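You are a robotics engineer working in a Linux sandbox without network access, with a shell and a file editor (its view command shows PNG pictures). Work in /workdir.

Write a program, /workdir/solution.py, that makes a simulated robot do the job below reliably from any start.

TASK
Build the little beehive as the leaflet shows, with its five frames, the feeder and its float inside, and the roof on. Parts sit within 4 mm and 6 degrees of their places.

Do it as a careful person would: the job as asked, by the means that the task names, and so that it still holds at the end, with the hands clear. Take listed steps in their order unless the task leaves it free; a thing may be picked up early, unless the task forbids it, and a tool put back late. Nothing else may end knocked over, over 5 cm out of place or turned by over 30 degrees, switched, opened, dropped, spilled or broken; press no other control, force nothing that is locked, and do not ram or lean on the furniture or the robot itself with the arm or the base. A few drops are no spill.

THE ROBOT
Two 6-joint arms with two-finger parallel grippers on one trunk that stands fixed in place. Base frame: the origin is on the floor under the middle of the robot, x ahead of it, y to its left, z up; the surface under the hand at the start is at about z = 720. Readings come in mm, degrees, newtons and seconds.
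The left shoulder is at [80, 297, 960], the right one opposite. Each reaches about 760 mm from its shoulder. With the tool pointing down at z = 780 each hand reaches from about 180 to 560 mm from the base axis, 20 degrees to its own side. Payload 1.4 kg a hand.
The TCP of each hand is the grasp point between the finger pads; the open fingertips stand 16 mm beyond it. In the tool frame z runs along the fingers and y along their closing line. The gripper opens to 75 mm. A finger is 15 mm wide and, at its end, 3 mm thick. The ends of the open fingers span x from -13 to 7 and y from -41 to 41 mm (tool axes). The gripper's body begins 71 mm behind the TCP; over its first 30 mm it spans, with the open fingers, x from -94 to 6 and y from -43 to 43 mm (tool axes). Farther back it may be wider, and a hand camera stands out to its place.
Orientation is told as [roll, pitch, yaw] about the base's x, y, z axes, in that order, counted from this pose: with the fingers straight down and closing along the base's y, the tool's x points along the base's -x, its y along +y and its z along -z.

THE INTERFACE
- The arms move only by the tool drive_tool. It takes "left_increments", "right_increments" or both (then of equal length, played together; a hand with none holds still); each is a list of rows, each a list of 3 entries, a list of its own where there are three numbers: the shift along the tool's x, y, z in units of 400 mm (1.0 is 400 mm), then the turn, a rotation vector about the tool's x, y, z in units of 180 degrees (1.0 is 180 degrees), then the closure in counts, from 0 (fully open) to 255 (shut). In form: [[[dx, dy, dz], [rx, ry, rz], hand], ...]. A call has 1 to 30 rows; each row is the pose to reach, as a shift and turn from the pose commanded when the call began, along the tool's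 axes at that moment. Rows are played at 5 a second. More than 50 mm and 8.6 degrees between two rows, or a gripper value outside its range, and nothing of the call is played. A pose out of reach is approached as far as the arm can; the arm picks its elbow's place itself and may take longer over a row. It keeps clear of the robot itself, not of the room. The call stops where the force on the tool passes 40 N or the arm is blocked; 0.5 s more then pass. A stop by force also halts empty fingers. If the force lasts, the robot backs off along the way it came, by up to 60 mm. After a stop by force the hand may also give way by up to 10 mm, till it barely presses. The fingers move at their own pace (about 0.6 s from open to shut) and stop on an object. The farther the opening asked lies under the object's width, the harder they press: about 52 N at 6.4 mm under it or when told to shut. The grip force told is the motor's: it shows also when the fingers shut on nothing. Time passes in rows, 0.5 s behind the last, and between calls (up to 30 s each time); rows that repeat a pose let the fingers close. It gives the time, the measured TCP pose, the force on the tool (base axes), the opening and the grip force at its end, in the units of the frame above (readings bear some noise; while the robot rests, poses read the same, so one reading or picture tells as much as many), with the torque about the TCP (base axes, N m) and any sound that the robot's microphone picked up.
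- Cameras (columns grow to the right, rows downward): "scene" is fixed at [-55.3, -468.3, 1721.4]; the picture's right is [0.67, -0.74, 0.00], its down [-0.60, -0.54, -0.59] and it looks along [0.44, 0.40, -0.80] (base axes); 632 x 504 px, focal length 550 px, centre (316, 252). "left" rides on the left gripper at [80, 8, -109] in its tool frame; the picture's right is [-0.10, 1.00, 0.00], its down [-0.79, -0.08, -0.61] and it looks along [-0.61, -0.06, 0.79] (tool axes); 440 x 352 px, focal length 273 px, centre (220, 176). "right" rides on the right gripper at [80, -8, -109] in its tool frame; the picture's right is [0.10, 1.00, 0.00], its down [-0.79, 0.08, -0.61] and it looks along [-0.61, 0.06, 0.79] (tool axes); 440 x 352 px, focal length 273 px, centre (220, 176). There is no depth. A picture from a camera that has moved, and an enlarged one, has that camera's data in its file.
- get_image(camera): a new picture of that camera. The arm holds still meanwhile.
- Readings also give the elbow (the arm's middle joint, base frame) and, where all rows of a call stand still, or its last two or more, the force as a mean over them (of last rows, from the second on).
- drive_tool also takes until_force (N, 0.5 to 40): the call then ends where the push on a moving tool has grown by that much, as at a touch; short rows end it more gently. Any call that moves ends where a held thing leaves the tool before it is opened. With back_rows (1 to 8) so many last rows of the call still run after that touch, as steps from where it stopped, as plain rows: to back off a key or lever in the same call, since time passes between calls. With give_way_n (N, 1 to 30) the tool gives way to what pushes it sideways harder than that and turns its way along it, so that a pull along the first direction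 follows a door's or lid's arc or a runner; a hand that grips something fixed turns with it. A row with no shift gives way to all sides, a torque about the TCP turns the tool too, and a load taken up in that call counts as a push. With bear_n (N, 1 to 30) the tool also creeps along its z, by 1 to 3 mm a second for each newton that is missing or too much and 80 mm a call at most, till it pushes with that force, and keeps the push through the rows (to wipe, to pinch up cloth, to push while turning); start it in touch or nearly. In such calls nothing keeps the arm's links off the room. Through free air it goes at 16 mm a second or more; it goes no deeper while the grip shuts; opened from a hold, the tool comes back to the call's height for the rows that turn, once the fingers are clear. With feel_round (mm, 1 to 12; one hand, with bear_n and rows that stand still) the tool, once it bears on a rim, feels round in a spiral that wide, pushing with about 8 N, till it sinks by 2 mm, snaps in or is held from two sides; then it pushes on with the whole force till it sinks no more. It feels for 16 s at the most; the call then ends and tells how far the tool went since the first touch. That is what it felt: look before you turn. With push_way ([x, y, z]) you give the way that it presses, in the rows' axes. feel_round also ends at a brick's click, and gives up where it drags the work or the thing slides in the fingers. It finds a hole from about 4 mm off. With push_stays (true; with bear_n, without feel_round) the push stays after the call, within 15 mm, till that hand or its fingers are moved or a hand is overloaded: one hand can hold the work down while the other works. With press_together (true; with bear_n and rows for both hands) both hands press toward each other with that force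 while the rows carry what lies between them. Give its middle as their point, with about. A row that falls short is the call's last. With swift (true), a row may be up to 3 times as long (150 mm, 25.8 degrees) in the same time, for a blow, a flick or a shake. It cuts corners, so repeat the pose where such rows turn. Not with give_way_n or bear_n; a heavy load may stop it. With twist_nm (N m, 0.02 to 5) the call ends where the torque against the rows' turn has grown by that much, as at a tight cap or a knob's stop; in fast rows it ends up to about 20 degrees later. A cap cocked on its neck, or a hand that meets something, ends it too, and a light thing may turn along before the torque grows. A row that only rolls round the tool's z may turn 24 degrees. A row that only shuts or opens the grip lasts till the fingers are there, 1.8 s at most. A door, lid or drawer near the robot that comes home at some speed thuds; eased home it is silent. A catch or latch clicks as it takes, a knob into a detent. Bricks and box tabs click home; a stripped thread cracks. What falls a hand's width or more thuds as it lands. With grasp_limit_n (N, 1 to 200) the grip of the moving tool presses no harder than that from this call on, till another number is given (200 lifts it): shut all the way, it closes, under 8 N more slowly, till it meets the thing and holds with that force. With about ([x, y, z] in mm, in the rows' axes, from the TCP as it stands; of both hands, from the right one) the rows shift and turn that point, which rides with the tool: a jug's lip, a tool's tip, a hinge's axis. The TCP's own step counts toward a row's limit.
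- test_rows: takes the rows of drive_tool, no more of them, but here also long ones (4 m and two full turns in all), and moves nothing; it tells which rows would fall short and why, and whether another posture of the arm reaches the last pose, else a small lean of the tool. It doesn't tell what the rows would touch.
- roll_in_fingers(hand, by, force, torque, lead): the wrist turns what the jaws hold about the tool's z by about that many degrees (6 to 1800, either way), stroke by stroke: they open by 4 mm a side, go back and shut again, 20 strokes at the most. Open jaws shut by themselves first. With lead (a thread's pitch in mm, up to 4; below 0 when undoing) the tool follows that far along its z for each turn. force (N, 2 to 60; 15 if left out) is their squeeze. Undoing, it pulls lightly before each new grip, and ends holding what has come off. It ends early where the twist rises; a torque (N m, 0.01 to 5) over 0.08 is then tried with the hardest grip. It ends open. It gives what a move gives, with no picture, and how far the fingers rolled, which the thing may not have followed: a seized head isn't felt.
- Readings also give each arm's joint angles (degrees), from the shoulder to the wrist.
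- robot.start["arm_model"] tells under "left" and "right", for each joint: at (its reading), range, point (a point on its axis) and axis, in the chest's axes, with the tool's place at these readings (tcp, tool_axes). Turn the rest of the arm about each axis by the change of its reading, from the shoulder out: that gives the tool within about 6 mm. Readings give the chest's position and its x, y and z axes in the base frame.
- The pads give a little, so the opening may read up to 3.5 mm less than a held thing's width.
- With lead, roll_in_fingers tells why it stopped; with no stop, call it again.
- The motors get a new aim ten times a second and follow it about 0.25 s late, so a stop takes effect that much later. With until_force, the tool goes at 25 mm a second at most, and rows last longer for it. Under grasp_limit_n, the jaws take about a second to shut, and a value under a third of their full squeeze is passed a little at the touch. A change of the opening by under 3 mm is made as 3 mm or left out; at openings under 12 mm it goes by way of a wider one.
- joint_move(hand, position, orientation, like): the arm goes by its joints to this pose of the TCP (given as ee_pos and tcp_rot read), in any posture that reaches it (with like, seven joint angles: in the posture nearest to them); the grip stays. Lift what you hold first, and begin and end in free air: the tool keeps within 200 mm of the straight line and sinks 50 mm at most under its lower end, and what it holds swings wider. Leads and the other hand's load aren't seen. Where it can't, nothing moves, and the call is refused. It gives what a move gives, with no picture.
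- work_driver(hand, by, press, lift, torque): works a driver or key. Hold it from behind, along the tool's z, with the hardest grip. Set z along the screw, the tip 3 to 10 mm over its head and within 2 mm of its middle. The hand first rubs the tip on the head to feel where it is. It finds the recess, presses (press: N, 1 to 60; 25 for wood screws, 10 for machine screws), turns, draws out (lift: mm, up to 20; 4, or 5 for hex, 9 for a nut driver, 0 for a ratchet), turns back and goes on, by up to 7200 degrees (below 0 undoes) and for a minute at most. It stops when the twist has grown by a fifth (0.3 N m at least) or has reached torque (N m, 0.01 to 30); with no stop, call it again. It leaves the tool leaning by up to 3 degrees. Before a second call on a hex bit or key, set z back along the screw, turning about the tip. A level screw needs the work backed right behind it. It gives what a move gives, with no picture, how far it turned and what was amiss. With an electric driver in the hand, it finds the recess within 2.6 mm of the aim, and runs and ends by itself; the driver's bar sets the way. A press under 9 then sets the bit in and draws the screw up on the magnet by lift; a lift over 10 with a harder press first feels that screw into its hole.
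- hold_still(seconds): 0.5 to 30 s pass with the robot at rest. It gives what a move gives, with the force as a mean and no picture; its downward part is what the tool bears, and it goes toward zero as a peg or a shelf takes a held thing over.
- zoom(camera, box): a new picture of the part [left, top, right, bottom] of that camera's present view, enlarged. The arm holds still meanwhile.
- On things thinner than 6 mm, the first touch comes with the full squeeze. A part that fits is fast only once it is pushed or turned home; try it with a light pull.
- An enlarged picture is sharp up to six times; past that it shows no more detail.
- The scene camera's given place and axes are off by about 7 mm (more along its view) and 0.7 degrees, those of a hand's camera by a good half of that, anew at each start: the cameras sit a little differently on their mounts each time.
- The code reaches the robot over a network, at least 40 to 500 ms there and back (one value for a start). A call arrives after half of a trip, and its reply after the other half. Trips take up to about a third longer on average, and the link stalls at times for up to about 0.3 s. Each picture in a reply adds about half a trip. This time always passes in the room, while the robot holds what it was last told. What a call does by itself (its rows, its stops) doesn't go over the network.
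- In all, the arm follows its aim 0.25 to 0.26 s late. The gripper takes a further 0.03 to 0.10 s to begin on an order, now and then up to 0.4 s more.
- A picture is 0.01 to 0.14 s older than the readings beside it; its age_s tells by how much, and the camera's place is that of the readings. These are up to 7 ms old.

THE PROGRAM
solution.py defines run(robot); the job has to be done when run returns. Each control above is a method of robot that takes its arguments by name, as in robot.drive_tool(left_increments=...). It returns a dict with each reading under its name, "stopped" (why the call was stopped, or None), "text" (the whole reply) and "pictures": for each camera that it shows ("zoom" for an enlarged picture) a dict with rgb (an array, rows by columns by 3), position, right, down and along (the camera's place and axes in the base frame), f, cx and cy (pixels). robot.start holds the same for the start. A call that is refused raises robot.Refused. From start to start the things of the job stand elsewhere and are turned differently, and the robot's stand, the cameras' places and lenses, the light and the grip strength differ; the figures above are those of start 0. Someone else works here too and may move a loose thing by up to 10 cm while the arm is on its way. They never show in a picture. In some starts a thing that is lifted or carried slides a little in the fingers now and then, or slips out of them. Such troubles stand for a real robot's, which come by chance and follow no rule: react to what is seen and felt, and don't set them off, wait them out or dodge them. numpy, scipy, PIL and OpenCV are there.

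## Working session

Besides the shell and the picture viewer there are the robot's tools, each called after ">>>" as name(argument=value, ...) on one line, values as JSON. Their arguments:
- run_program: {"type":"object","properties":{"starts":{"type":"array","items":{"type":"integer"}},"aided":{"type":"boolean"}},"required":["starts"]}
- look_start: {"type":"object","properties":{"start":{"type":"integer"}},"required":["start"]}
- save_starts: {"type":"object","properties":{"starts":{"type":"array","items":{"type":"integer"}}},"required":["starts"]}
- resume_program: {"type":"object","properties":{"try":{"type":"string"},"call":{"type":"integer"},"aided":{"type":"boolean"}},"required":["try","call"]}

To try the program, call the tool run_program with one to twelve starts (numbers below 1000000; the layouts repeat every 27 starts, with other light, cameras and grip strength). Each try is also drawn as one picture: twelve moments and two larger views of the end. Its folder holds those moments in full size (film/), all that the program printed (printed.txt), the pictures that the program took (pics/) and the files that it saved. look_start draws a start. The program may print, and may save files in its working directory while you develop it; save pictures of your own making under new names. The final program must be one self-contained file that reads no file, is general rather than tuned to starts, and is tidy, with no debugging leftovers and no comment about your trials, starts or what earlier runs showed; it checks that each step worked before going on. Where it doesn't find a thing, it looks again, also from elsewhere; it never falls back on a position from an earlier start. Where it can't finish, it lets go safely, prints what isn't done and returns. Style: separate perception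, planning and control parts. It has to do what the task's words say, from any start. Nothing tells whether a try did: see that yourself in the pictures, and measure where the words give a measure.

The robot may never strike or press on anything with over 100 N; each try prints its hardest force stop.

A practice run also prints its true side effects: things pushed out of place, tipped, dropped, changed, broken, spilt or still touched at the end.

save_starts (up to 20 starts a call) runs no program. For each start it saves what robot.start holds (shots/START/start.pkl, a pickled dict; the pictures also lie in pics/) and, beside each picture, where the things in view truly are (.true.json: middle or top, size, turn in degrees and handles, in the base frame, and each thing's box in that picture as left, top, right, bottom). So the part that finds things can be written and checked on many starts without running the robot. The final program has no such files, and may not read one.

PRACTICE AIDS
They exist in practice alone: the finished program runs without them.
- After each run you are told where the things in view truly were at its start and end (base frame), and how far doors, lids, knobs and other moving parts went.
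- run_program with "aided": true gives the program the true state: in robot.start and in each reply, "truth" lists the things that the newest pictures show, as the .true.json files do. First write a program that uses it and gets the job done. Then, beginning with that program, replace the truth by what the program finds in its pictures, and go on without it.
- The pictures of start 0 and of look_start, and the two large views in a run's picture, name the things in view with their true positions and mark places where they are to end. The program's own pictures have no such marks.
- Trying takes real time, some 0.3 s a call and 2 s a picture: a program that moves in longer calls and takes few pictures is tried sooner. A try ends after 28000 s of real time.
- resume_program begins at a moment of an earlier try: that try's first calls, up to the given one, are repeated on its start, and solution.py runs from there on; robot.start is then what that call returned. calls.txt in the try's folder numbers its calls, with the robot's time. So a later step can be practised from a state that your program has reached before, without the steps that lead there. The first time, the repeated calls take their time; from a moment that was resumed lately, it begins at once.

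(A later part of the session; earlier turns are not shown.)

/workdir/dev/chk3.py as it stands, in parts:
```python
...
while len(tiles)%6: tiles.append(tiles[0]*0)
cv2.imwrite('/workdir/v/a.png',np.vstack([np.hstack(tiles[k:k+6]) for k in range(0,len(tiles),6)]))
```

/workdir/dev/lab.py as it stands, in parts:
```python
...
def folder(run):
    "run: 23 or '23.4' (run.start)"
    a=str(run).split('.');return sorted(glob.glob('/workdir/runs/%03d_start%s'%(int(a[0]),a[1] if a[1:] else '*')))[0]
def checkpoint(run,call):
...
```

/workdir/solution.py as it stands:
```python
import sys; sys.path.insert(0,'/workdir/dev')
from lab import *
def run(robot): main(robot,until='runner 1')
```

>>> run_program(starts=[1042], aided=true)

```text
start 1042: the program ran to its end; ended at 456 s after 298 calls; force stops 0; side effects: none; picture: runs/067_start1042/film.png
truly, at the start (base frame, mm): hive floor middle [389.0, 43.0, 785.0], turned -95.0 degrees; hive end wall middle [425.0, 430.0, 785.0], turned -90.0 degrees; hive end wall middle [425.0, 393.0, 785.0], turned -90.0 degrees; hive front wall middle [425.0, 349.0, 785.0], turned 0.0 degrees; hive back wall middle [425.0, 296.0, 785.0], turned 0.0 degrees; notched runner middle [425.0, 253.0, 743.0], turned 0.0 degrees; notched runner middle [425.0, 220.0, 743.0], turned 0.0 degrees; comb frame middle [455.0, -122.0, 774.0], turned -90.0 degrees; comb frame middle [455.0, -162.0, 774.0], turned -90.0 degrees; comb frame middle [455.0, -202.0, 774.0], turned -90.0 degrees; comb frame middle [455.0, -242.0, 774.0], turned -90.0 degrees; comb frame middle [455.0, -282.0, 774.0], turned -90.0 degrees; syrup feeder middle [455.0, -322.0, 774.0], turned -90.0 degrees; feeder float middle [256.0, -248.0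, 726.0], turned -3.0 degrees; entrance block middle [250.0, 226.0, 735.0], turned -117.0 degrees; crown board middle [437.0, 612.0, 734.0], turned 0.0 degrees
truly, at the end (base frame, mm): hive floor middle [346.0, 69.0, 785.0], turned -105.0 degrees; hive end wall middle [393.0, 166.0, 792.0], turned -104.0 degrees; hive end wall middle [339.0, -39.0, 792.0], turned -105.0 degrees; hive front wall middle [297.0, 81.0, 792.0], turned 75.0 degrees; hive back wall middle [431.0, 46.0, 792.0], turned -105.0 degrees; notched runner middle [425.0, 253.0, 743.0], turned 0.0 degrees; notched runner middle [425.0, 220.0, 743.0], turned 0.0 degrees; comb frame middle [455.0, -122.0, 774.0], turned -90.0 degrees; comb frame middle [455.0, -162.0, 774.0], turned -90.0 degrees; comb frame middle [455.0, -202.0, 774.0], turned -90.0 degrees; comb frame middle [455.0, -242.0, 774.0], turned -90.0 degrees; comb frame middle [455.0, -282.0, 774.0], turned -90.0 degrees; syrup feeder middle [455.0, -322.0, 774.0], turned -90.0 degrees; entrance block middle [281.0, 86.0, 750.0], turned -105.0 degrees; crown board middle [437.0, 612.0, 734.0], turned 0.0 degrees; hive roof middle [399.0, -544.0, 754.0], turned 169.0 degrees
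done
```

```bash
cd /workdir; cat > dev/pk.py <<'EOF'
"pk.py RUN.START cols width n n n ...: contact sheet of a try's own pictures"
import cv2,glob,numpy as np,sys
a=sys.argv[1].split('.');D=glob.glob('/workdir/runs/%03d_start%s'%(int(a[0]),a[1]))[0]+'/pics/';c,w=int(sys.argv[2]),int(sys.argv[3]);t=[]
for n in sys.argv[4:]:
    for p in glob.glob(D+'%03d_*.png'%int(n)):
        im=cv2.resize(cv2.imread(p),(w,int(w*.8)),interpolation=cv2.INTER_AREA);cv2.putText(im,p.split('/')[-1][:-4],(3,14),0,.5,(255,255,255),2);cv2.putText(im,p.split('/')[-1][:-4],(3,14),0,.5,(0,0,200),1);t.append(im)
while len(t)%c: t.append(t[0]*0)
cv2.imwrite('/workdir/v/a.png',np.vstack([np.hstack(t[k:k+c]) for k in range(0,len(t),c)]))
EOF
ls runs/066_start1042/pics/*.png | sed 's/.*\///; s/.png//' | sort -n | awk -F_ '$1>345 && $1<420' | tr '\n' ' '; awk '$1>=335 && $1<413' runs/066_start1042/calls.txt | awk '{printf "%s:%s:%s ", $1,int($2),substr($4,1,1)}'; python3 dev/pk.py 66.1042 5 380 $(seq 368 388) 391 395 399 403 407 412 416
```

```text
346_left 347_zoom 348_zoom 350_left 351_zoom 352_zoom 354_left 355_zoom 356_zoom 358_left 359_zoom 360_zoom 362_left 363_zoom 364_zoom 366_left 367_zoom 368_zoom 370_left 371_zoom 372_zoom 374_left 375_zoom 376_zoom 378_left 379_zoom 380_zoom 382_left 383_zoom 384_zoom 386_left 387_zoom 388_zoom 391_left 392_zoom 393_zoom 395_left 396_zoom 397_zoom 399_left 400_zoom 401_zoom 403_left 404_zoom 405_zoom 407_left 408_zoom 409_zoom 412_left 413_zoom 414_zoom 416_left 417_zoom 418_zoom 335:509:d 336:510:g 337:510:z 338:510:z 339:511:d 340:512:g 341:512:z 342:512:z 343:514:d 344:514:g 345:514:z 346:514:z 347:516:d 348:516:g 349:516:z 350:516:z 351:518:d 352:518:g 353:518:z 354:518:z 355:535:d 356:535:g 357:535:z 358:535:z 359:538:d 360:538:g 361:538:z 362:538:z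 363:540:d 364:540:g 365:541:z 366:541:z 367:543:d 368:543:g 369:543:z 370:543:z 371:545:d 372:545:g 373:545:z 374:545:z 375:547:d 376:547:g 377:547:z 378:547:z 379:565:d 380:565:g 381:565:z 382:565:z 383:567:d 384:568:d 385:569:d 386:569:g 387:569:z 388:569:z 389:571:d 390:571:g 391:571:z 392:572:z 393:573:d 394:574:g 395:574:z 396:574:z 397:576:d 398:576:g 399:577:z 400:577:z 401:579:d 402:579:g 403:579:z 404:579:z 405:581:d 406:581:g 407:581:z 408:581:z 409:583:d 410:583:g 411:583:z 412:584:z 
```

View /workdir/v/a.png

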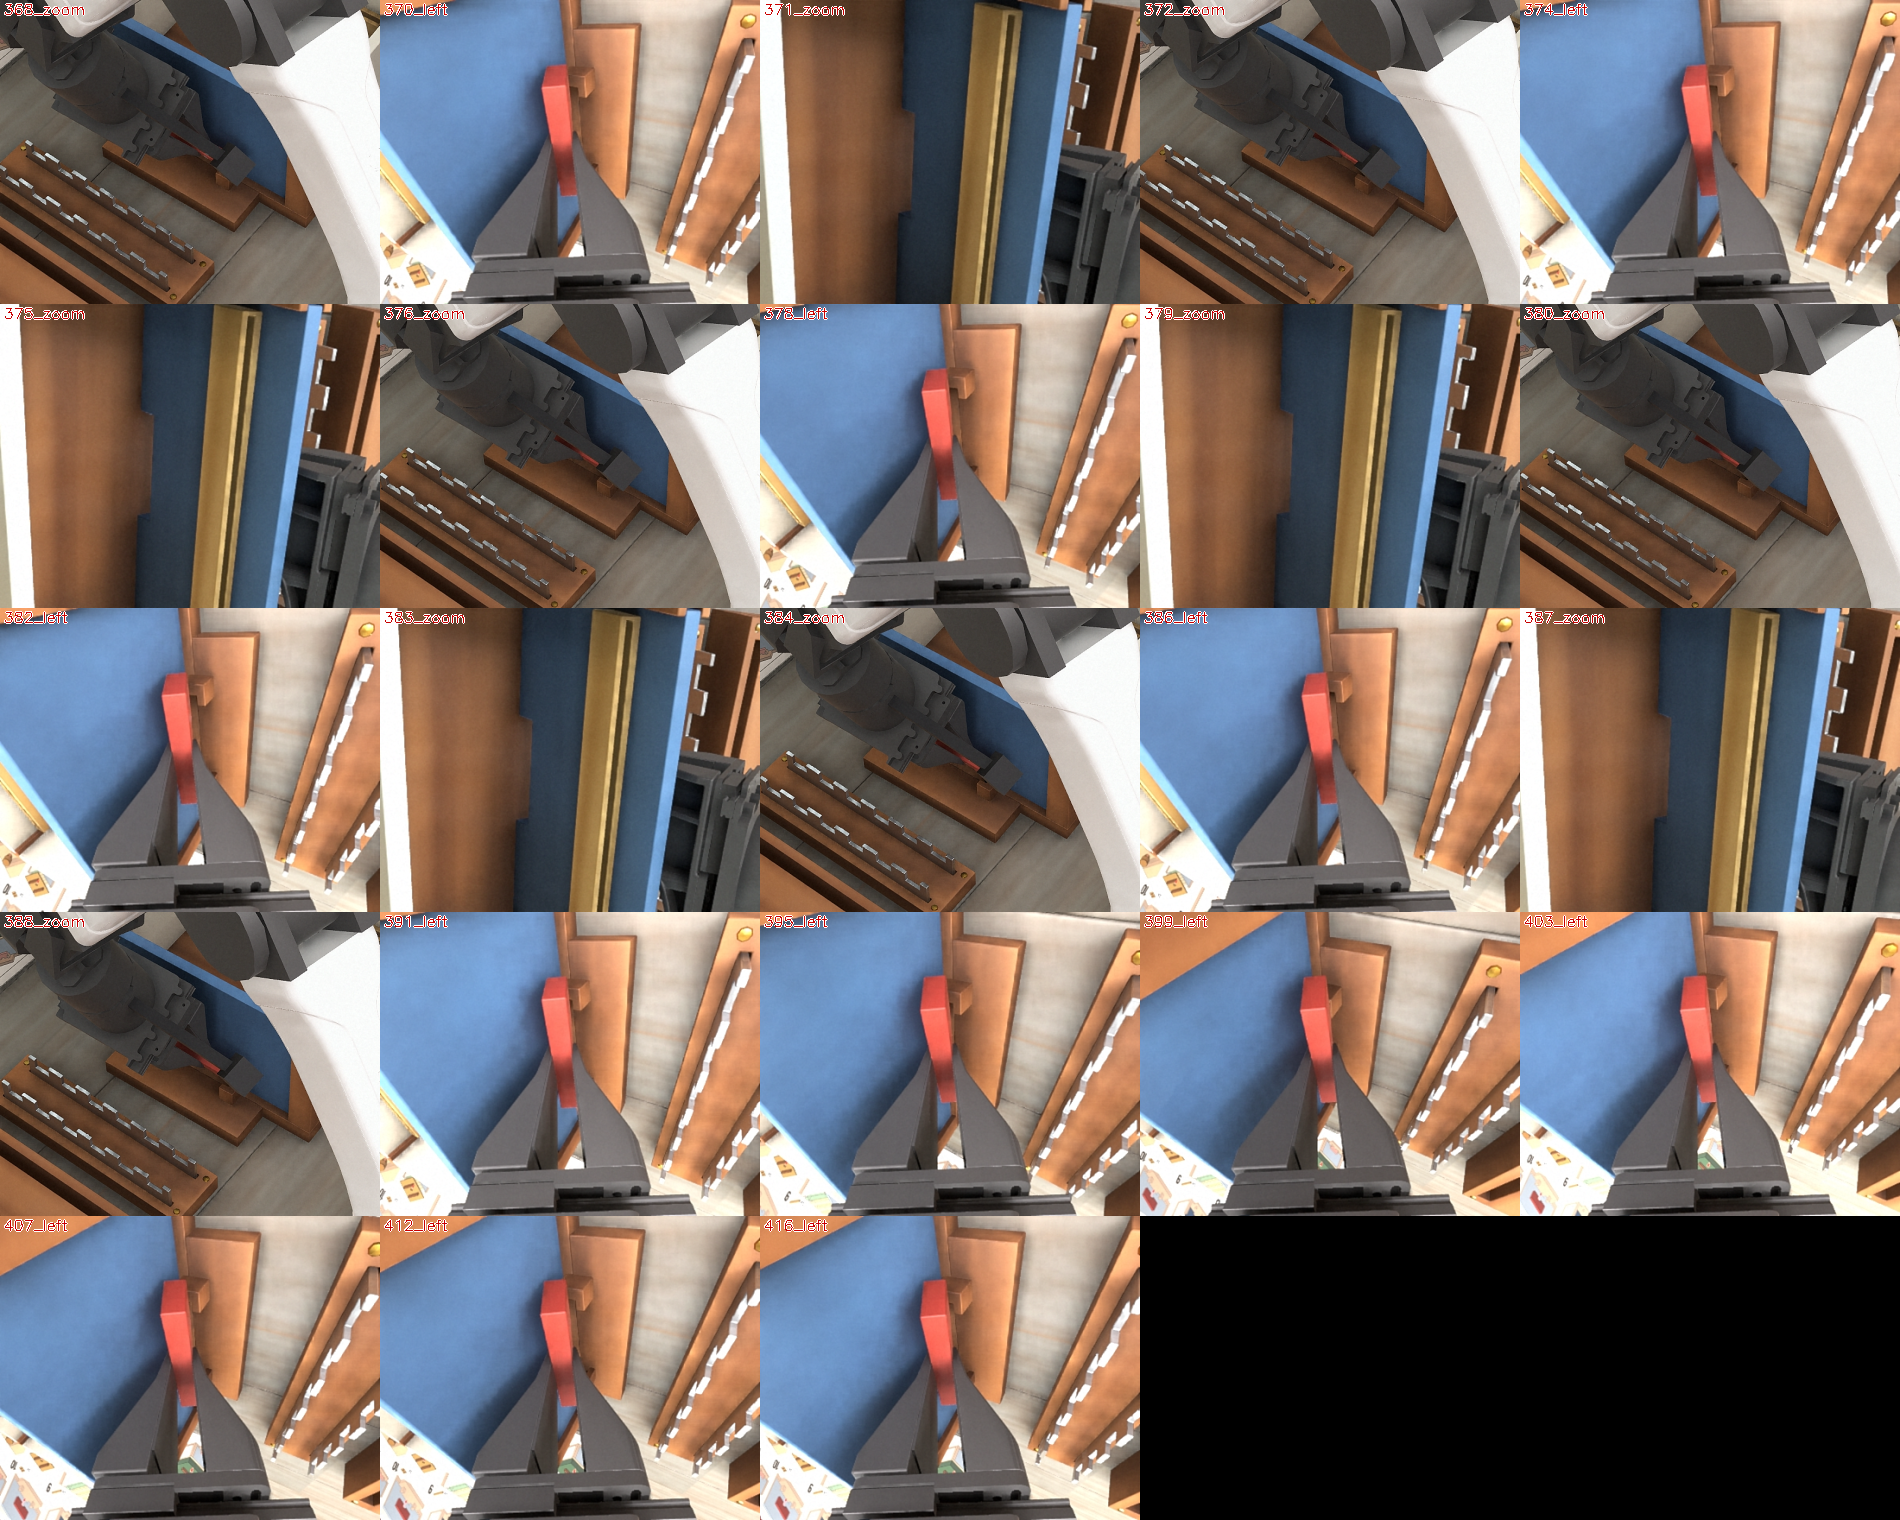

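```bash
cd /workdir; ls runs/066_start1042/pics/*.png | sed 's/.*\///; s/.png//' | sort -n | awk -F_ '$1>270 && $1<346' | tr '\n' ' '; awk '$1>=255 && $1<335' runs/066_start1042/calls.txt | awk '{printf "%s:%s:%s ", $1,int($2),substr($4,1,1)}'; python3 dev/pk.py 66.1042 5 380 $(ls runs/066_start1042/pics/*left.png | sed 's/.*\///; s/_.*//' | sort -n | awk '$1>295 && $1<366') 552 554 559 560 561 566 567 570 578 579
```

```text
282_left 287_left 290_left 293_left 296_left 297_zoom 298_zoom 300_left 301_zoom 303_left 304_zoom 306_left 307_zoom 309_left 310_zoom 313_left 314_zoom 316_left 317_zoom 319_left 320_zoom 322_left 323_zoom 325_left 326_zoom 327_zoom 330_left 333_left 335_left 338_left 342_left 343_zoom 344_zoom 255:444:d 256:446:d 257:446:g 258:449:d 259:450:d 260:450:g 261:450:z 262:450:z 263:452:d 264:452:g 265:452:z 266:454:d 267:454:g 268:454:z 269:456:d 270:456:g 271:456:z 272:458:d 273:458:g 274:458:z 275:463:d 276:463:g 277:463:z 278:465:d 279:465:g 280:465:z 281:467:d 282:467:g 283:467:z 284:469:d 285:469:g 286:469:z 287:472:d 288:472:g 289:472:z 290:472:z 291:475:d 292:478:d 293:478:g 294:480:d 295:481:d 296:481:g 297:483:d 298:483:g 299:484:d 300:487:d 301:487:g 302:491:d 303:492:d 304:493:g 305:493:z 306:493:z 307:495:d 308:495:g 309:495:z 310:496:z 311:497:d 312:497:g 313:497:z 314:498:z 315:499:d 316:499:g 317:499:z 318:500:z 319:501:d 320:501:g 321:501:z 322:502:z 323:503:d 324:503:g 325:504:z 326:504:z 327:505:d 328:505:g 329:506:z 330:506:z 331:507:d 332:508:g 333:508:z 334:508:z 
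```

View /workdir/v/a.png

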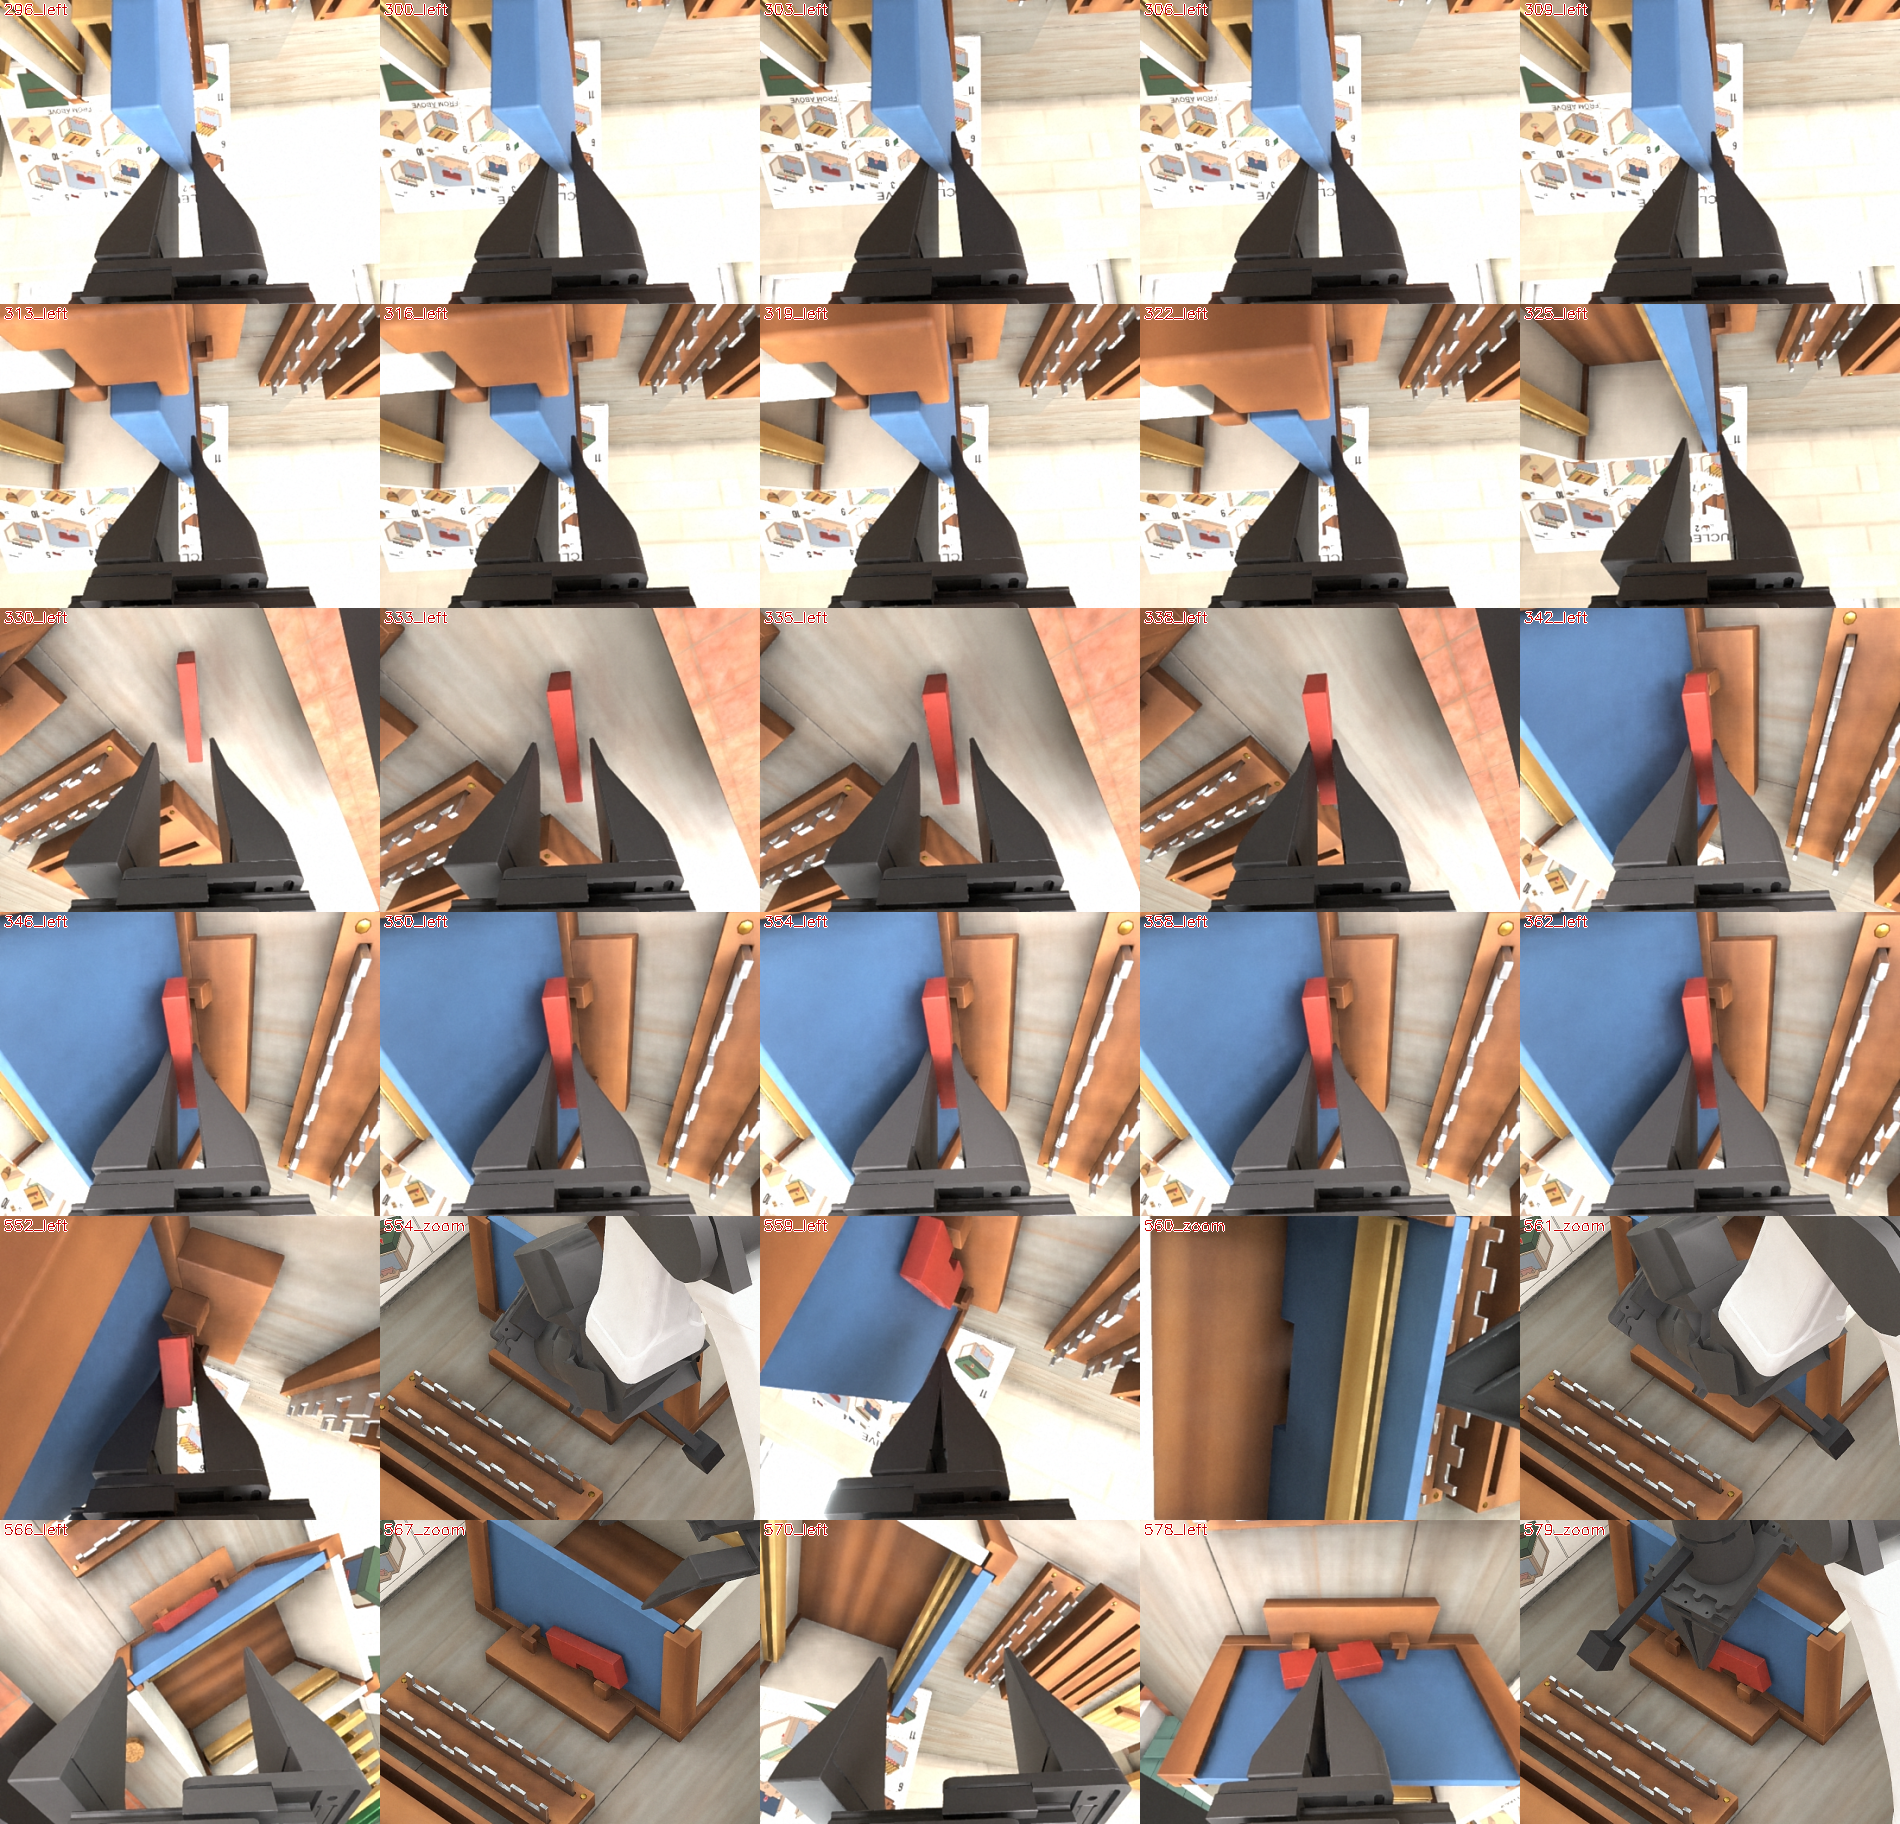

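```bash
cd /workdir; ls runs | wc -l; grep -c "" /dev/null; for k in "won't go in" "won't go home" "has caught" ; do echo "== $k"; grep -H "$k" runs/0[3-6]*/printed.txt | sed 's/runs\///; s/\/printed.txt:/ /; s/ [0-9]* the/ the/' | sort | uniq -c; done; sed -n '/^class Stage/,/^# ====/p' solution.py bak/built_064.py | head -40; sed -n '/^def floor_boxes/,/^def long_wall_boxes/p' bak/built_064.py; grep -n '"entrance block"' bak/built_064.py | head -20
```

```text
275
0
== won't go in
     16 046_start167 the roof won't go in
      2 066_start1042 the entrance block won't go in
== won't go home
      1 034_start81 the frame 3 won't go home
      1 044_start148 the roof won't go home
      1 046_start167 the roof won't go home
== has caught
      2 044_start148 the roof has caught on something
      3 050_start194 the float has caught on something
      1 051_start193 the roof has caught on something
class Stage:
    """A part in a hand at the poses where it matters most, as the other hand's camera would see it."""

    IN_FINGERS = spread((3, 0.3, 3), (0.3, 4, 0.3))

    def __init__(self, belief, side, thing, grasp, poses, opening):
        still = [(other.shape, other.pose) for other in belief.known() if thing not in other.line] + TRUNK
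        self.shape, self.grasp, self.poses = thing.shape, grasp, poses
        self.scenes = [still + [(thing.shape, pose)] + arm_shapes(side, pose @ grasp, opening) for pose in poses]
        self.middle = np.mean([moved(pose, thing.shape.middle) for pose in poses], axis=0)

    def vagueness(self, eye):
        """How unsure (mm) the part's corners stay when it is seen from this point."""
        every = max(1, len(self.shape.points) // 150)
        points, along = self.shape.points[::every], self.shape.along[::every]
        corners = np.concatenate([adjoint(shift(*-corner) @ self.grasp)[:3] for corner in self.shape.corners])
        total = 0.0
        for pose, shapes in zip(self.poses, self.scenes):
            rays = moved(pose, points) - eye
            across = np.cross(rays @ pose[:3, :3], along) / np.linalg.norm(rays, axis=1)[:, None]
            rows = np.c_[across, np.cross(points, across)][cast(shapes, eye, rays)[0] > 0.996] @ adjoint(self.grasp)
            cov = np.linalg.inv(np.diag(self.IN_FINGERS ** -2.0) + 0.3 * every * rows.T @ rows)
            total += np.sqrt(((corners @ cov) * corners).sum(1).max())
        return total / len(self.poses)


# ======================================================================================
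def floor_boxes():
    z = (FLOOR_TOP, POST_TOP)
    post = [((101.3, 117), (71.3, 87), z, "wood"), ((95.4, 101.3), (81.7, 87), z, "wood"),
            ((111.7, 117), (65.4, 71.3), z, "wood"), ((95.4, 100.7), (65.4, 70.7), z, "wood")]
    holder = [((40.6, 47.9), (-101, -83.5), (FLOOR_TOP, 30.3), "wood"),
              ((34.3, 40.6), (-101, -95.9), (FLOOR_TOP, 30.3), "wood")]
    landing = [((-70, 70), (-125.2, -87), (0, FLOOR_TOP), "wood")]
    return block(117, 87, (0, FLOOR_TOP), "wood") + landing + mirrored(post, "xy") + mirrored(holder, "x")


def long_wall_boxes(material):
317:    "entrance block": Shape(block(40, 6, (8.6, 30), "red") + mirrored([((10.2, 40), (-6, 6), (0, 8.6), "red")], "x")),
336:SHAPES["entrance block on end"] = Toppled(SHAPES["entrance block"], 90)
343:    "front wall": ((1.2, 0.3, 0.1), (0.25, 0.1, 0.2)), "entrance block": ((0.5, 0.9, 0.1), (0.5, 0.1, 0.8)),
362:SMALL, LIDS = ("entrance block", "float", "cork"), ("roof", "crown board")
1048:    "entrance block": ("red", range(0, 180, 15)), "float": ("pine", range(0, 180, 10)), "cork": ("cork", [0]),
1643:    steps += [Step("entrance block", Grips(12, 32, [shift(0, 0, 21)], (0, -15, 15), leans=range(-32, 33, 8)), shift(0, -88.4, FLOOR_TOP),
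1688:    "entrance block": [Grips(12, 38, [shift(0, 0, 16)], (0, -28, 28), leans=range(-30, 31, 15),
1899:        if step.name == "entrance block":
2948:            self.handler.let_go(hand, self.floor, 5 if step.name in ("entrance block", "float") else 10)
2950:        if step.name != "entrance block":
```

```bash
cd /workdir; sed -n '/^class Fit/,/^# ====/p' bak/built_064.py; sed -n '/^class Eyes/,/^    def find/p' bak/built_064.py
```

```text
class Fit:
    """Corrects the belief by pictures: from shrunk ones and wide windows, where it is vague, down to the full ones."""

    def __init__(self, belief, pictures, ignored=()):
        self.belief, self.pictures, self.things = belief, pictures, belief.known()
        self.trust = np.array([thing not in ignored for thing in self.things])
        self.change, self.gain = np.zeros(len(belief.cov)), None
        self.found, self.count = np.zeros((2, len(pictures), len(self.things)))
        reach = np.array([self._vagueness(picture) for picture in pictures])
        for _ in range(6 if self.things else 0):
            factor = np.clip(np.ceil(reach / 6), 1, 4).astype(int)
            last = reach.max() < 1.6 and self.gain is not None
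            self._round([picture.shrunk(f) for picture, f in zip(pictures, factor)], reach / factor)
            reach = np.minimum(reach / 2.2, np.where(factor == 1, 1.5, 6.0 * (factor - 1)))
            if last or self.gain is None:
                break
        if self.gain is not None:
            D, K = self.gain
            B = belief.cov @ D.T
            belief.cov -= B @ ((K + K.T) / 2) @ B.T
        for k, j in zip(*np.nonzero(self.count)):
            if self.things[j].name in SMALL:
                self.found[k, j] *= self._filled(pictures[k], j)

    def _filled(self, picture, j):
        """From 0 to 1: whether a small thing's colour fills its outline and ends there, since its few edges could be anything's."""
        thing = self.things[j]
        outline = picture.project(thing.corners)[0]
        margin = 0.25 * np.ptp(outline, axis=0).min() + 3
        low, high = np.clip([outline.min(0) - margin, outline.max(0) + margin], 0, picture.size)
        spacing = max(1.0, np.sqrt(np.prod(high - low)) / 40)
        pixels = picture.pixels(spacing, low, high)
        if pixels.size < 50:
            return 1.0
        owner = picture.cast([(other.shape, other.pose) for other in self.things] + picture.robot, pixels.reshape(-1, 2))[1].reshape(pixels.shape[:2])
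        away = spacing * cv2.distanceTransform((owner != j).astype(np.uint8), cv2.DIST_L2, 3)
        alike = likeness(picture.colours(pixels), thing.shape.material[0])
        inside, around = alike[owner == j], alike[(owner < 0) & (away > 2) & (away < margin) & (thing.parent is None)]
        return np.clip((inside.sum() + 1) / (len(inside) + 1) - 2 * around.sum() / (len(around) + 1), 0, 0.4) / 0.4

    def _vagueness(self, picture):
        """How far (pixels) the vaguest thing in view may show from where it is believed to be."""
        worst = 0.0
        for thing in self.things:
            middle = thing.middle
            uv, depth = picture.project(middle)
            if picture.inside(uv, -60) and depth > 30:
                A = picture.camera.pose[:3, :2].T @ adjoint(shift(*-middle))[:3] @ self.belief.relative(thing, picture.camera)
                worst = max(worst, np.sqrt(np.diag(A @ self.belief.cov @ A.T).max()) * picture.focal / depth)
        return 1.5 * worst + 1

    def _round(self, pictures, widest):
        views = {k: View(self.belief, picture, self.things, widest[k]) for k, picture in enumerate(pictures)}
        views = {k: view for k, view in views.items() if len(view.A) >= 6}
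        if not views:
            return
        D = np.concatenate([view.D for view in views.values()])
        S, cuts = D @ self.belief.cov @ D.T, np.cumsum([len(view.D) for view in views.values()])[:-1]
        done, twists = D @ self.change, np.zeros(len(D))
        for _ in range(9):
            blocks, pulls = zip(*(view.pull(part, self.trust) for view, part in zip(views.values(), np.split(twists, cuts))))
            H = linalg.block_diag(*blocks)
            system = np.eye(len(D)) + H @ S
            pull = np.linalg.solve(system, np.concatenate(pulls) + H @ done)
            twists = S @ pull - done
        for (k, view), part in zip(views.items(), np.split(twists, cuts)):
            self.found[k], self.count[k] = view.tally(part, len(self.things))
        change = self.belief.cov @ (D.T @ pull)
        self.belief.correct(change - self.change)
        self.change, self.gain = change, (D, np.linalg.solve(system, H))

    def seen(self, things, pictures=slice(None)):
        """The share of these things' edge samples that found an edge, and how many there were."""
        chosen = [thing in things for thing in self.things]
        count = self.count[pictures, chosen].sum()
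        return self.found[pictures, chosen].sum() / max(count, 1), count

    def evidence(self, things):
        """Edges found count for these things' poses, edges missed against them."""
        share, count = self.seen(things)
        return (share - 0.55) * count

    def shows(self, things):
        share, count = self.seen(things)
        return count >= 10 and share >= 0.5

    def denies(self, things):
        """Whether the things are missing in the pictures as a whole, and no single picture shows them clearly."""
        share, count = self.seen(things)
        singles = [self.seen(things, k) for k in range(len(self.pictures))]
        return count >= 10 and share < 0.5 and not any(count >= 80 and share > 0.65 for share, count in singles)


# ======================================================================================
class Eyes:
    # How far a thing may have gone unnoticed and still be followed: on the table, and in the fingers.
    NUDGE, SLIP = spread((7, 7, 0), (0, 0, 4)), spread((6, 0.2, 6), (0.3, 7, 0.3))
    LEVEL = spread((0, 0, 0.1), (0.03, 0.03, 0))
    ALONG_AXES = [shift(*far * way) for far in (-84, -62, -40, -20, 20, 40, 62, 84) for way in np.eye(2)]

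    def __init__(self, robot, belief):
        self.robot, self.belief = robot, belief
        self.lenses = robot.start["pictures"]
        self.table_colours = dict.fromkeys(self.lenses, 0.0)
        for name, lens in self.lenses.items():
            self.table_colours[name] = table_colour(self.picture_from(name, lens))

    def picture_from(self, name, data):
        lens = data["f"], (data["cx"], data["cy"])
        return Picture(self.belief.cameras[name], data["rgb"], *lens, self.table_colours[name], self.belief.robot_shapes())

    def take(self, name, around=None):
        """A picture, enlarged as far as these points still show in it."""
        whole = self.picture_from(name, self.lenses[name])
        if around is not None:
            uv = np.clip(whole.project(around)[0], 0, whole.size)
            share = max(((np.ptp(uv, axis=0) + 12) / whole.size).max(), 1 / 5)
            if share < 0.85:
                low = np.clip((uv.min(0) + uv.max(0) - whole.size * share) / 2, 0, whole.size * (1 - share))
                box = [float(edge) for edge in (*low, *(low + whole.size * share))]
                return self.picture_from(name, self.robot.zoom(camera=name, box=box)["pictures"]["zoom"])
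        return self.picture_from(name, self.robot.get_image(camera=name)["pictures"][name])

    def _fit(self, pictures):
        """Fits the pictures; things that don't show where they are believed to be get no say."""
        before = self.belief.snapshot()
        fit = Fit(self.belief, pictures)
        doubtful = fit.found.sum(0) < 0.3 * fit.count.sum(0)
        if fit.count[:, doubtful].sum() <= 12:
            return fit
        self.belief.restore(before)
        return Fit(self.belief, pictures, list(itertools.compress(fit.things, doubtful)))

    def loosen(self, thing, share):
        """Allows for a share of a nudge or, if the thing is held, of a slip."""
        if isinstance(thing.parent, ArmModel):
            self.belief.loosen(thing, share * self.SLIP, inv(thing.local) @ shift(0, 0, 8))
        elif thing.parent is None:
            self.belief.loosen(thing, share * self.NUDGE)

    def _fit_moved(self, pictures, thing, before, local):
        """Fits the pictures anew with a thing at about this pose; gives the fit and the belief before and after it."""
        self.belief.restore(before)
        thing.local = local
        self.loosen(thing, 1.0)
        loosened = self.belief.snapshot()
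        return self._fit(pictures), loosened, self.belief.snapshot()

    def explain(self, pictures, shaky=()):
        """Corrects the belief by pictures; a shaky thing is taken to have moved if that explains them clearly better.

        A thing on the bench that has gone far along one of its axes still matches by some edges, so it is tried along them too.
        """
        before = self.belief.snapshot()
        sight = self._fit(pictures)
        for thing, (poor, offsets) in itertools.product(shaky, ((0.72, [np.eye(4)]), (0.66, self.ALONG_AXES))):
            family, local, after = self.belief.family(thing), thing.local, self.belief.snapshot()
            share, count = sight.seen(family)
            if count < 10 or share >= poor or (len(offsets) > 1 and not (thing.parent is None and share > 0.3)):
                continue
            trials = [self._fit_moved(pictures, thing, before, local @ offset) for offset in offsets]
            other, loosened, fitted = max(trials, key=lambda trial: trial[0].evidence(family))
            if other.shows(family) and other.seen(family)[0] > share + 0.12 + 3 / count and other.seen(family)[1] > 0.6 * count:
                sight, before, after = other, loosened, fitted
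            self.belief.restore(after)
        return sight

    def settle_front(self, picture, thing):
        """Turns a nearly symmetric thing round if the picture suits that better."""
        before, results = self.belief.snapshot(), []
        for _ in range(2):
            trial = self.belief.snapshot()
            results.append(self._fit([picture]).evidence([thing]))
            self.belief.restore(trial)
            self.belief.reframe(thing, thing.shape, turn("z", 180))
        self.belief.restore(before)
        if results[1] > results[0] + 5:
            self.belief.reframe(thing, thing.shape, turn("z", 180))

    def choose(self, pictures, thing, guesses, least=0.42):
        """Sets a thing at the guess (parent, local pose, deviations) that the pictures bear out best, the first if in doubt.

        Tells whether it shows there, by this share of its edges at least, and whether it is clearly at none of the later guesses.
        """
        before, results = self.belief.snapshot(), []
        for k, guess in enumerate(guesses):
            self.belief.restore(before)
            self.belief.put(thing, *guess)
            fit = self._fit(pictures)
            share, count = fit.seen([thing])
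            singles = [fit.seen([thing], single) for single in range(len(pictures))]
            share = min([share] + [part + 0.25 for part, samples in singles if samples >= 30])  # no picture may flatly deny it
            results.append(((share - 0.4) * count * (0.85 if k else 1) - 2 * (k > 0), share, count, self.belief.snapshot()))
        _, share, count, best = max(results, key=lambda result: result[0])
        self.belief.restore(best)
        return share > least and count >= 10, all(share < 0.42 and count >= 10 for _, share, count, _ in results[1:])

    def measure_platform(self):
        """Only the fixed camera sees the edge of the robot's platform clearly enough."""
        platform = self.belief.things["platform"]
        platform.shape = PLATFORM_EDGE
        self.look("scene")
        platform.shape = PLATFORM

    def look(self, name, shaky=()):
        return self.explain([self.take(name)], shaky)

    def _try_pose(self, picture, thing, pose):
        """Sets a thing on the table, on the line of sight to this pose, and fits the picture."""
        self.belief.put(thing, None, pose, spread((40, 40, 0), (0, 0, 0.1 if thing.name in RACKS else 4)) + self.LEVEL)
        frame = shift(*thing.shape.middle)
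        frame[:3, :3] = pose[:3, :3].T @ picture.camera.pose[:3, :3]
        self.belief.observe(thing, picture.camera, inv(picture.camera.pose) @ pose, spread((4, 4, np.inf), np.inf), frame)
        return Fit(self.belief, [picture])

    def _guesses(self, picture, thing, shape):
        """The best few poses, with their scores, at which a picture shows the colours of a thing that has this shape."""
        material, yaws = LOOKS[thing.name]
        group = [(shape if member is thing else member.shape, inv(thing.pose) @ member.pose) for member in self.belief.family(thing)]
        search = Search(picture, group, [(other.shape, other.pose) for other in self.belief.known()] + self.belief.robot_shapes())
        guesses = [guess for spot in search.seeds(MATERIAL[material], 4)
                   for guess in search.best_near(spot, range(0, 360, 15) if isinstance(shape, Toppled) else yaws)]
        guesses = [(score, shape, pose) for score, share, pose in guesses if share > 0.6 and score > 0.25 * share and within_work(pose[:3, 3])]
        return sorted(guesses, key=lambda guess: -guess[0])[:4]

    def find(self, picture, thing):
```

```bash
cd /workdir; sed -n '/^class ArmModel/,/^    def relative/p' bak/built_064.py | head -150; cat runs/066_start1042/pics/343_zoom.json; echo; cat runs/066_start1042/pics/342_left.json; echo; ls runs/067_start1042 runs/066_start1042/pics/342*; sed -n '/^def overlay/,/^def /p' dev/dbg.py
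```

```text
class ArmModel:
    """Where an arm truly is, given its reading: offsets, sag and backlash of its joints."""

    # Rows: fixed offset, sag under the hand's weight, backlash, and a rest that changes as the arm moves.
    EXPECTED = np.array([[0] * 6, [0, 0.4, 0, 1.5, 2.0, 1.0], [0, 0, 0, 0.1, 0.1, 0.05], [0] * 6])
    SPREAD = np.array([[2.0] * 6, [0, 0.8, 0.8, 1.2, 1.5, 1.5], [0, 0.05, 0.05, 0.08, 0.08, 0.08], [0.11] + [0.08] * 5])
    PAN_PLAY = 0.16
    HAND_MASS_AT = (-40, 0, -110)
    USUAL_LEVERS = np.array([0, 1.3, 1.1, 0.25, 0, 0])

    def __init__(self, belief, side, reading, mount):
        self.side, self.name = side, side
        self.base = belief.add_node(side + " base", None, None, shift(*SHOULDER[side]), spread(5, 1.0))
        self.errors, self.index = self.EXPECTED.copy(), belief.add_states(self.SPREAD.ravel())
        self.mount = mount
        self.camera = belief.add_node(side + " camera", None, self, mount, spread(3, 0.4))
        self.reading, self.opening = reading, 75.0
        self.refresh()

    def refresh(self):
        angles = joint_angles(self.side, self.reading)
        self.levers = self._levers(angles)
        self.links = link_poses(self.base.pose, angles + (self.levers * self.errors).sum(0))
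        self.pose = self.links[-1]

    def _levers(self, angles):
        """How much each kind of error counts in each joint in this posture."""
        links = link_poses(np.eye(4), angles)
        mass = moved(links[-1], self.HAND_MASS_AT)
        torque = np.array([(mass - T[:3, 3])[:2] @ T[1::-1, "xyz".index(axis)].dot(np.diag([1, -1])) for T, (_, axis) in zip(links, JOINTS)])
        return np.array([np.ones(6), torque / 300, np.tanh(torque / 3), np.ones(6)])

    def _true_angles(self, tools):
        return joint_angles(self.side, shift(*SHOULDER[self.side]) @ inv(self.base.pose) @ np.asarray(tools))

    def command_for(self, tool):
        """The reading at which the tool truly stands at this pose."""
        angles = true = self._true_angles(tool)
        for _ in range(2):
            angles = true - (self._levers(angles) * self.errors).sum(0)
        return tool_at(self.side, angles)

    def slack(self, tools):
        """How many degrees the tightest joint has left at one true tool pose or many."""
        true = self._true_angles(tools)
        return np.minimum(slack(true - self.errors[0] - self.USUAL_LEVERS * self.errors[1]), slack(true) + 3)

    def jacobian(self, size):
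        J = self.base.jacobian(size)
        axes = np.array([adjoint(T)[:, 3 + "xyz".index(axis)] for T, (_, axis) in zip(self.links, JOINTS)]).T
        J[:, self.index] += np.tile(axes, 4) * self.levers.ravel() * DEG
        return J

    def shapes(self):
        return hand_shapes(self.pose, self.opening) + [(shape, self.links[k]) for k, shape in LINKS.items()]


def camera_pose(picture):
    T = shift(*picture["position"])
    u, _, v = np.linalg.svd(np.array([picture["right"], picture["down"], picture["along"]]).T)
    T[:3, :3] = u @ v
    return T


def tool_reading(reply, side):
    return pose_from_reading(reply[side + "_ee_pos"], reply[side + "_tcp_rot"])


class Belief:
    IN_RACK = spread((0.7, 0.3, 0.2), (0.3, 0.05, 0.1))

    def __init__(self, start):
        self.cov = np.zeros((0, 0))
        self.nodes, self.things, self.arms = [], {}, {}
        pictures = start["pictures"]
        self.cameras = {"scene": self.add_node("scene camera", None, None, camera_pose(pictures["scene"]), spread(6, 0.6))}
        for side in SIDES:
            reading = tool_reading(start, side)
            self.arms[side] = ArmModel(self, side, reading, inv(reading) @ camera_pose(pictures[side]))
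            self.cameras[side] = self.arms[side].camera
        self._pin([self.cameras["scene"]] + [arm.base for arm in self.arms.values()])
        self.things["platform"] = self.add_node("platform", PLATFORM, None, np.eye(4), spread((5, 0, 0), 0))
        for name in (*RACKS, *LOOSE):
            root = self.things[name] = self.add_node(name, SHAPES[name], None, np.eye(4), np.zeros(6))
            root.lost = True
            for part, kind, _ in RACKS.get(name, ()):
                self.things[part] = self.add_node(part, SHAPES[kind], root, SLOTS[part][1], self.IN_RACK)

    def _pin(self, nodes):
        """Pictures tell only how things stand to each other, so these nodes' mean place on the floor is taken as given."""
        D = sum((adjoint(shift(*-node.pose[:3, 3])) @ node.jacobian(len(self.cov)))[:2] for node in nodes)
        self.cov -= self.cov @ D.T @ np.linalg.solve(D @ self.cov @ D.T, D @ self.cov)

    def add_states(self, deviations):
        old = len(self.cov)
        self.cov = np.pad(self.cov, (0, len(deviations)))
        self.cov[old:, old:] = np.diag(np.square(deviations))
        return slice(old, len(self.cov))

    def add_node(self, name, shape, parent, local, deviations):
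        self.nodes.append(Node(name, shape, parent, local, self.add_states(deviations)))
        return self.nodes[-1]

    def known(self):
        return [thing for thing in self.things.values() if not any(node.lost for node in thing.line)]

    def in_racks(self):
        return [thing for thing in self.known() if thing.parent and thing.parent.name in RACKS]

    def family(self, thing):
        """The thing and all that rides on it."""
        return [other for other in self.things.values() if thing in other.line]

    def put(self, thing, parent, local, deviations):
        """Sets a thing at a new pose, forgetting what was known of it."""
        thing.parent, thing.local, thing.lost = parent, local, False
        self.cov[thing.index] = self.cov[:, thing.index] = 0
        self.loosen(thing, deviations)

    def lose(self, thing, fallen=False):
        """The thing's place is no longer known, nor, if it has fallen, which way up it lies."""
        thing.lost, thing.fallen = True, thing.fallen or fallen

    def reframe(self, thing, shape, T):
        """From now on the thing is counted as this shape, which stands so in its present axes."""
        F = np.eye(len(self.cov))
        F[thing.index, thing.index] = adjoint(inv(T))
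        self.cov, thing.shape, thing.local = F @ self.cov @ F.T, shape, thing.local @ T

    def loosen(self, node, deviations, frame=np.eye(4)):
        """The node may have moved by this much along and about a frame that is given in its own axes."""
        A = adjoint(frame)
        self.cov[node.index, node.index] += A @ np.diag(np.square(deviations)) @ A.T

    def loosen_alike(self, things, deviation):
        """These things may all have made the same shift, of about this vector (base frame) either way."""
        change = np.zeros(len(self.cov))
        for thing in things:
            change[thing.index][:3] = deviation @ thing.pose[:3, :3]
        self.cov += np.outer(change, change)

    def attach(self, thing, parent):
        """From now on the thing moves with this parent."""
        F, pose = np.eye(len(self.cov)), thing.pose
        F[thing.index] = adjoint(inv(pose)) @ self.relative(thing, parent)
        self.cov = F @ self.cov @ F.T
        thing.parent, thing.local = parent, pose if parent is None else inv(parent.pose) @ pose

    def correct(self, change):
        for node in self.nodes:
{"position": [284.8, -176.4, 1103.2], "right": [-0.1253, 0.6806, 0.722], "down": [0.8147, -0.3447, 0.4664], "along": [0.5662, 0.6466, -0.5112], "f": 875.0, "cx": 262.7, "cy": 518.7, "age_s": 0.037}
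{"position": [320.7, 216.7, 896.9], "right": [0.0633, 0.8999, -0.4314], "down": [0.842, 0.1839, 0.5072], "along": [0.5358, -0.3954, -0.7461], "f": 273.4, "cx": 220.0, "cy": 176.0, "age_s": 0.028}
runs/066_start1042/pics/342_left.json
runs/066_start1042/pics/342_left.png

runs/067_start1042:
calls.txt
cp0.pkl
cp151.pkl
cp185.pkl
cp219.pkl
cp250.pkl
cp294.pkl
cp68.pkl
film
film.png
log.txt
looks.txt
ops.bin
ov
pics
printed.txt
solution.py
def overlay(fit,P,sc=2):
    im=cv2.resize(np.ascontiguousarray(P.rgb),None,fx=sc,fy=sc,interpolation=cv2.INTER_CUBIC)
    if not fit.things: return im
    e=Edges(P,fit.things,[(t.shape,t.pose) for t in fit.things]+P.robot)
    if len(e.uv):
        _,m=e.match(np.zeros(len(e.uv)),1.15*np.hypot(.72,View.SHAPE_ERROR*P.focal/e.depth))
        for (u,v),g in zip(e.uv*sc-.5,m): cv2.circle(im,(int(u*16),int(v*16)),14,(0,255,255) if g>.5 else (255,0,255),-1,cv2.LINE_AA,4)
    return im
def truth_of(start,extra=()):
```

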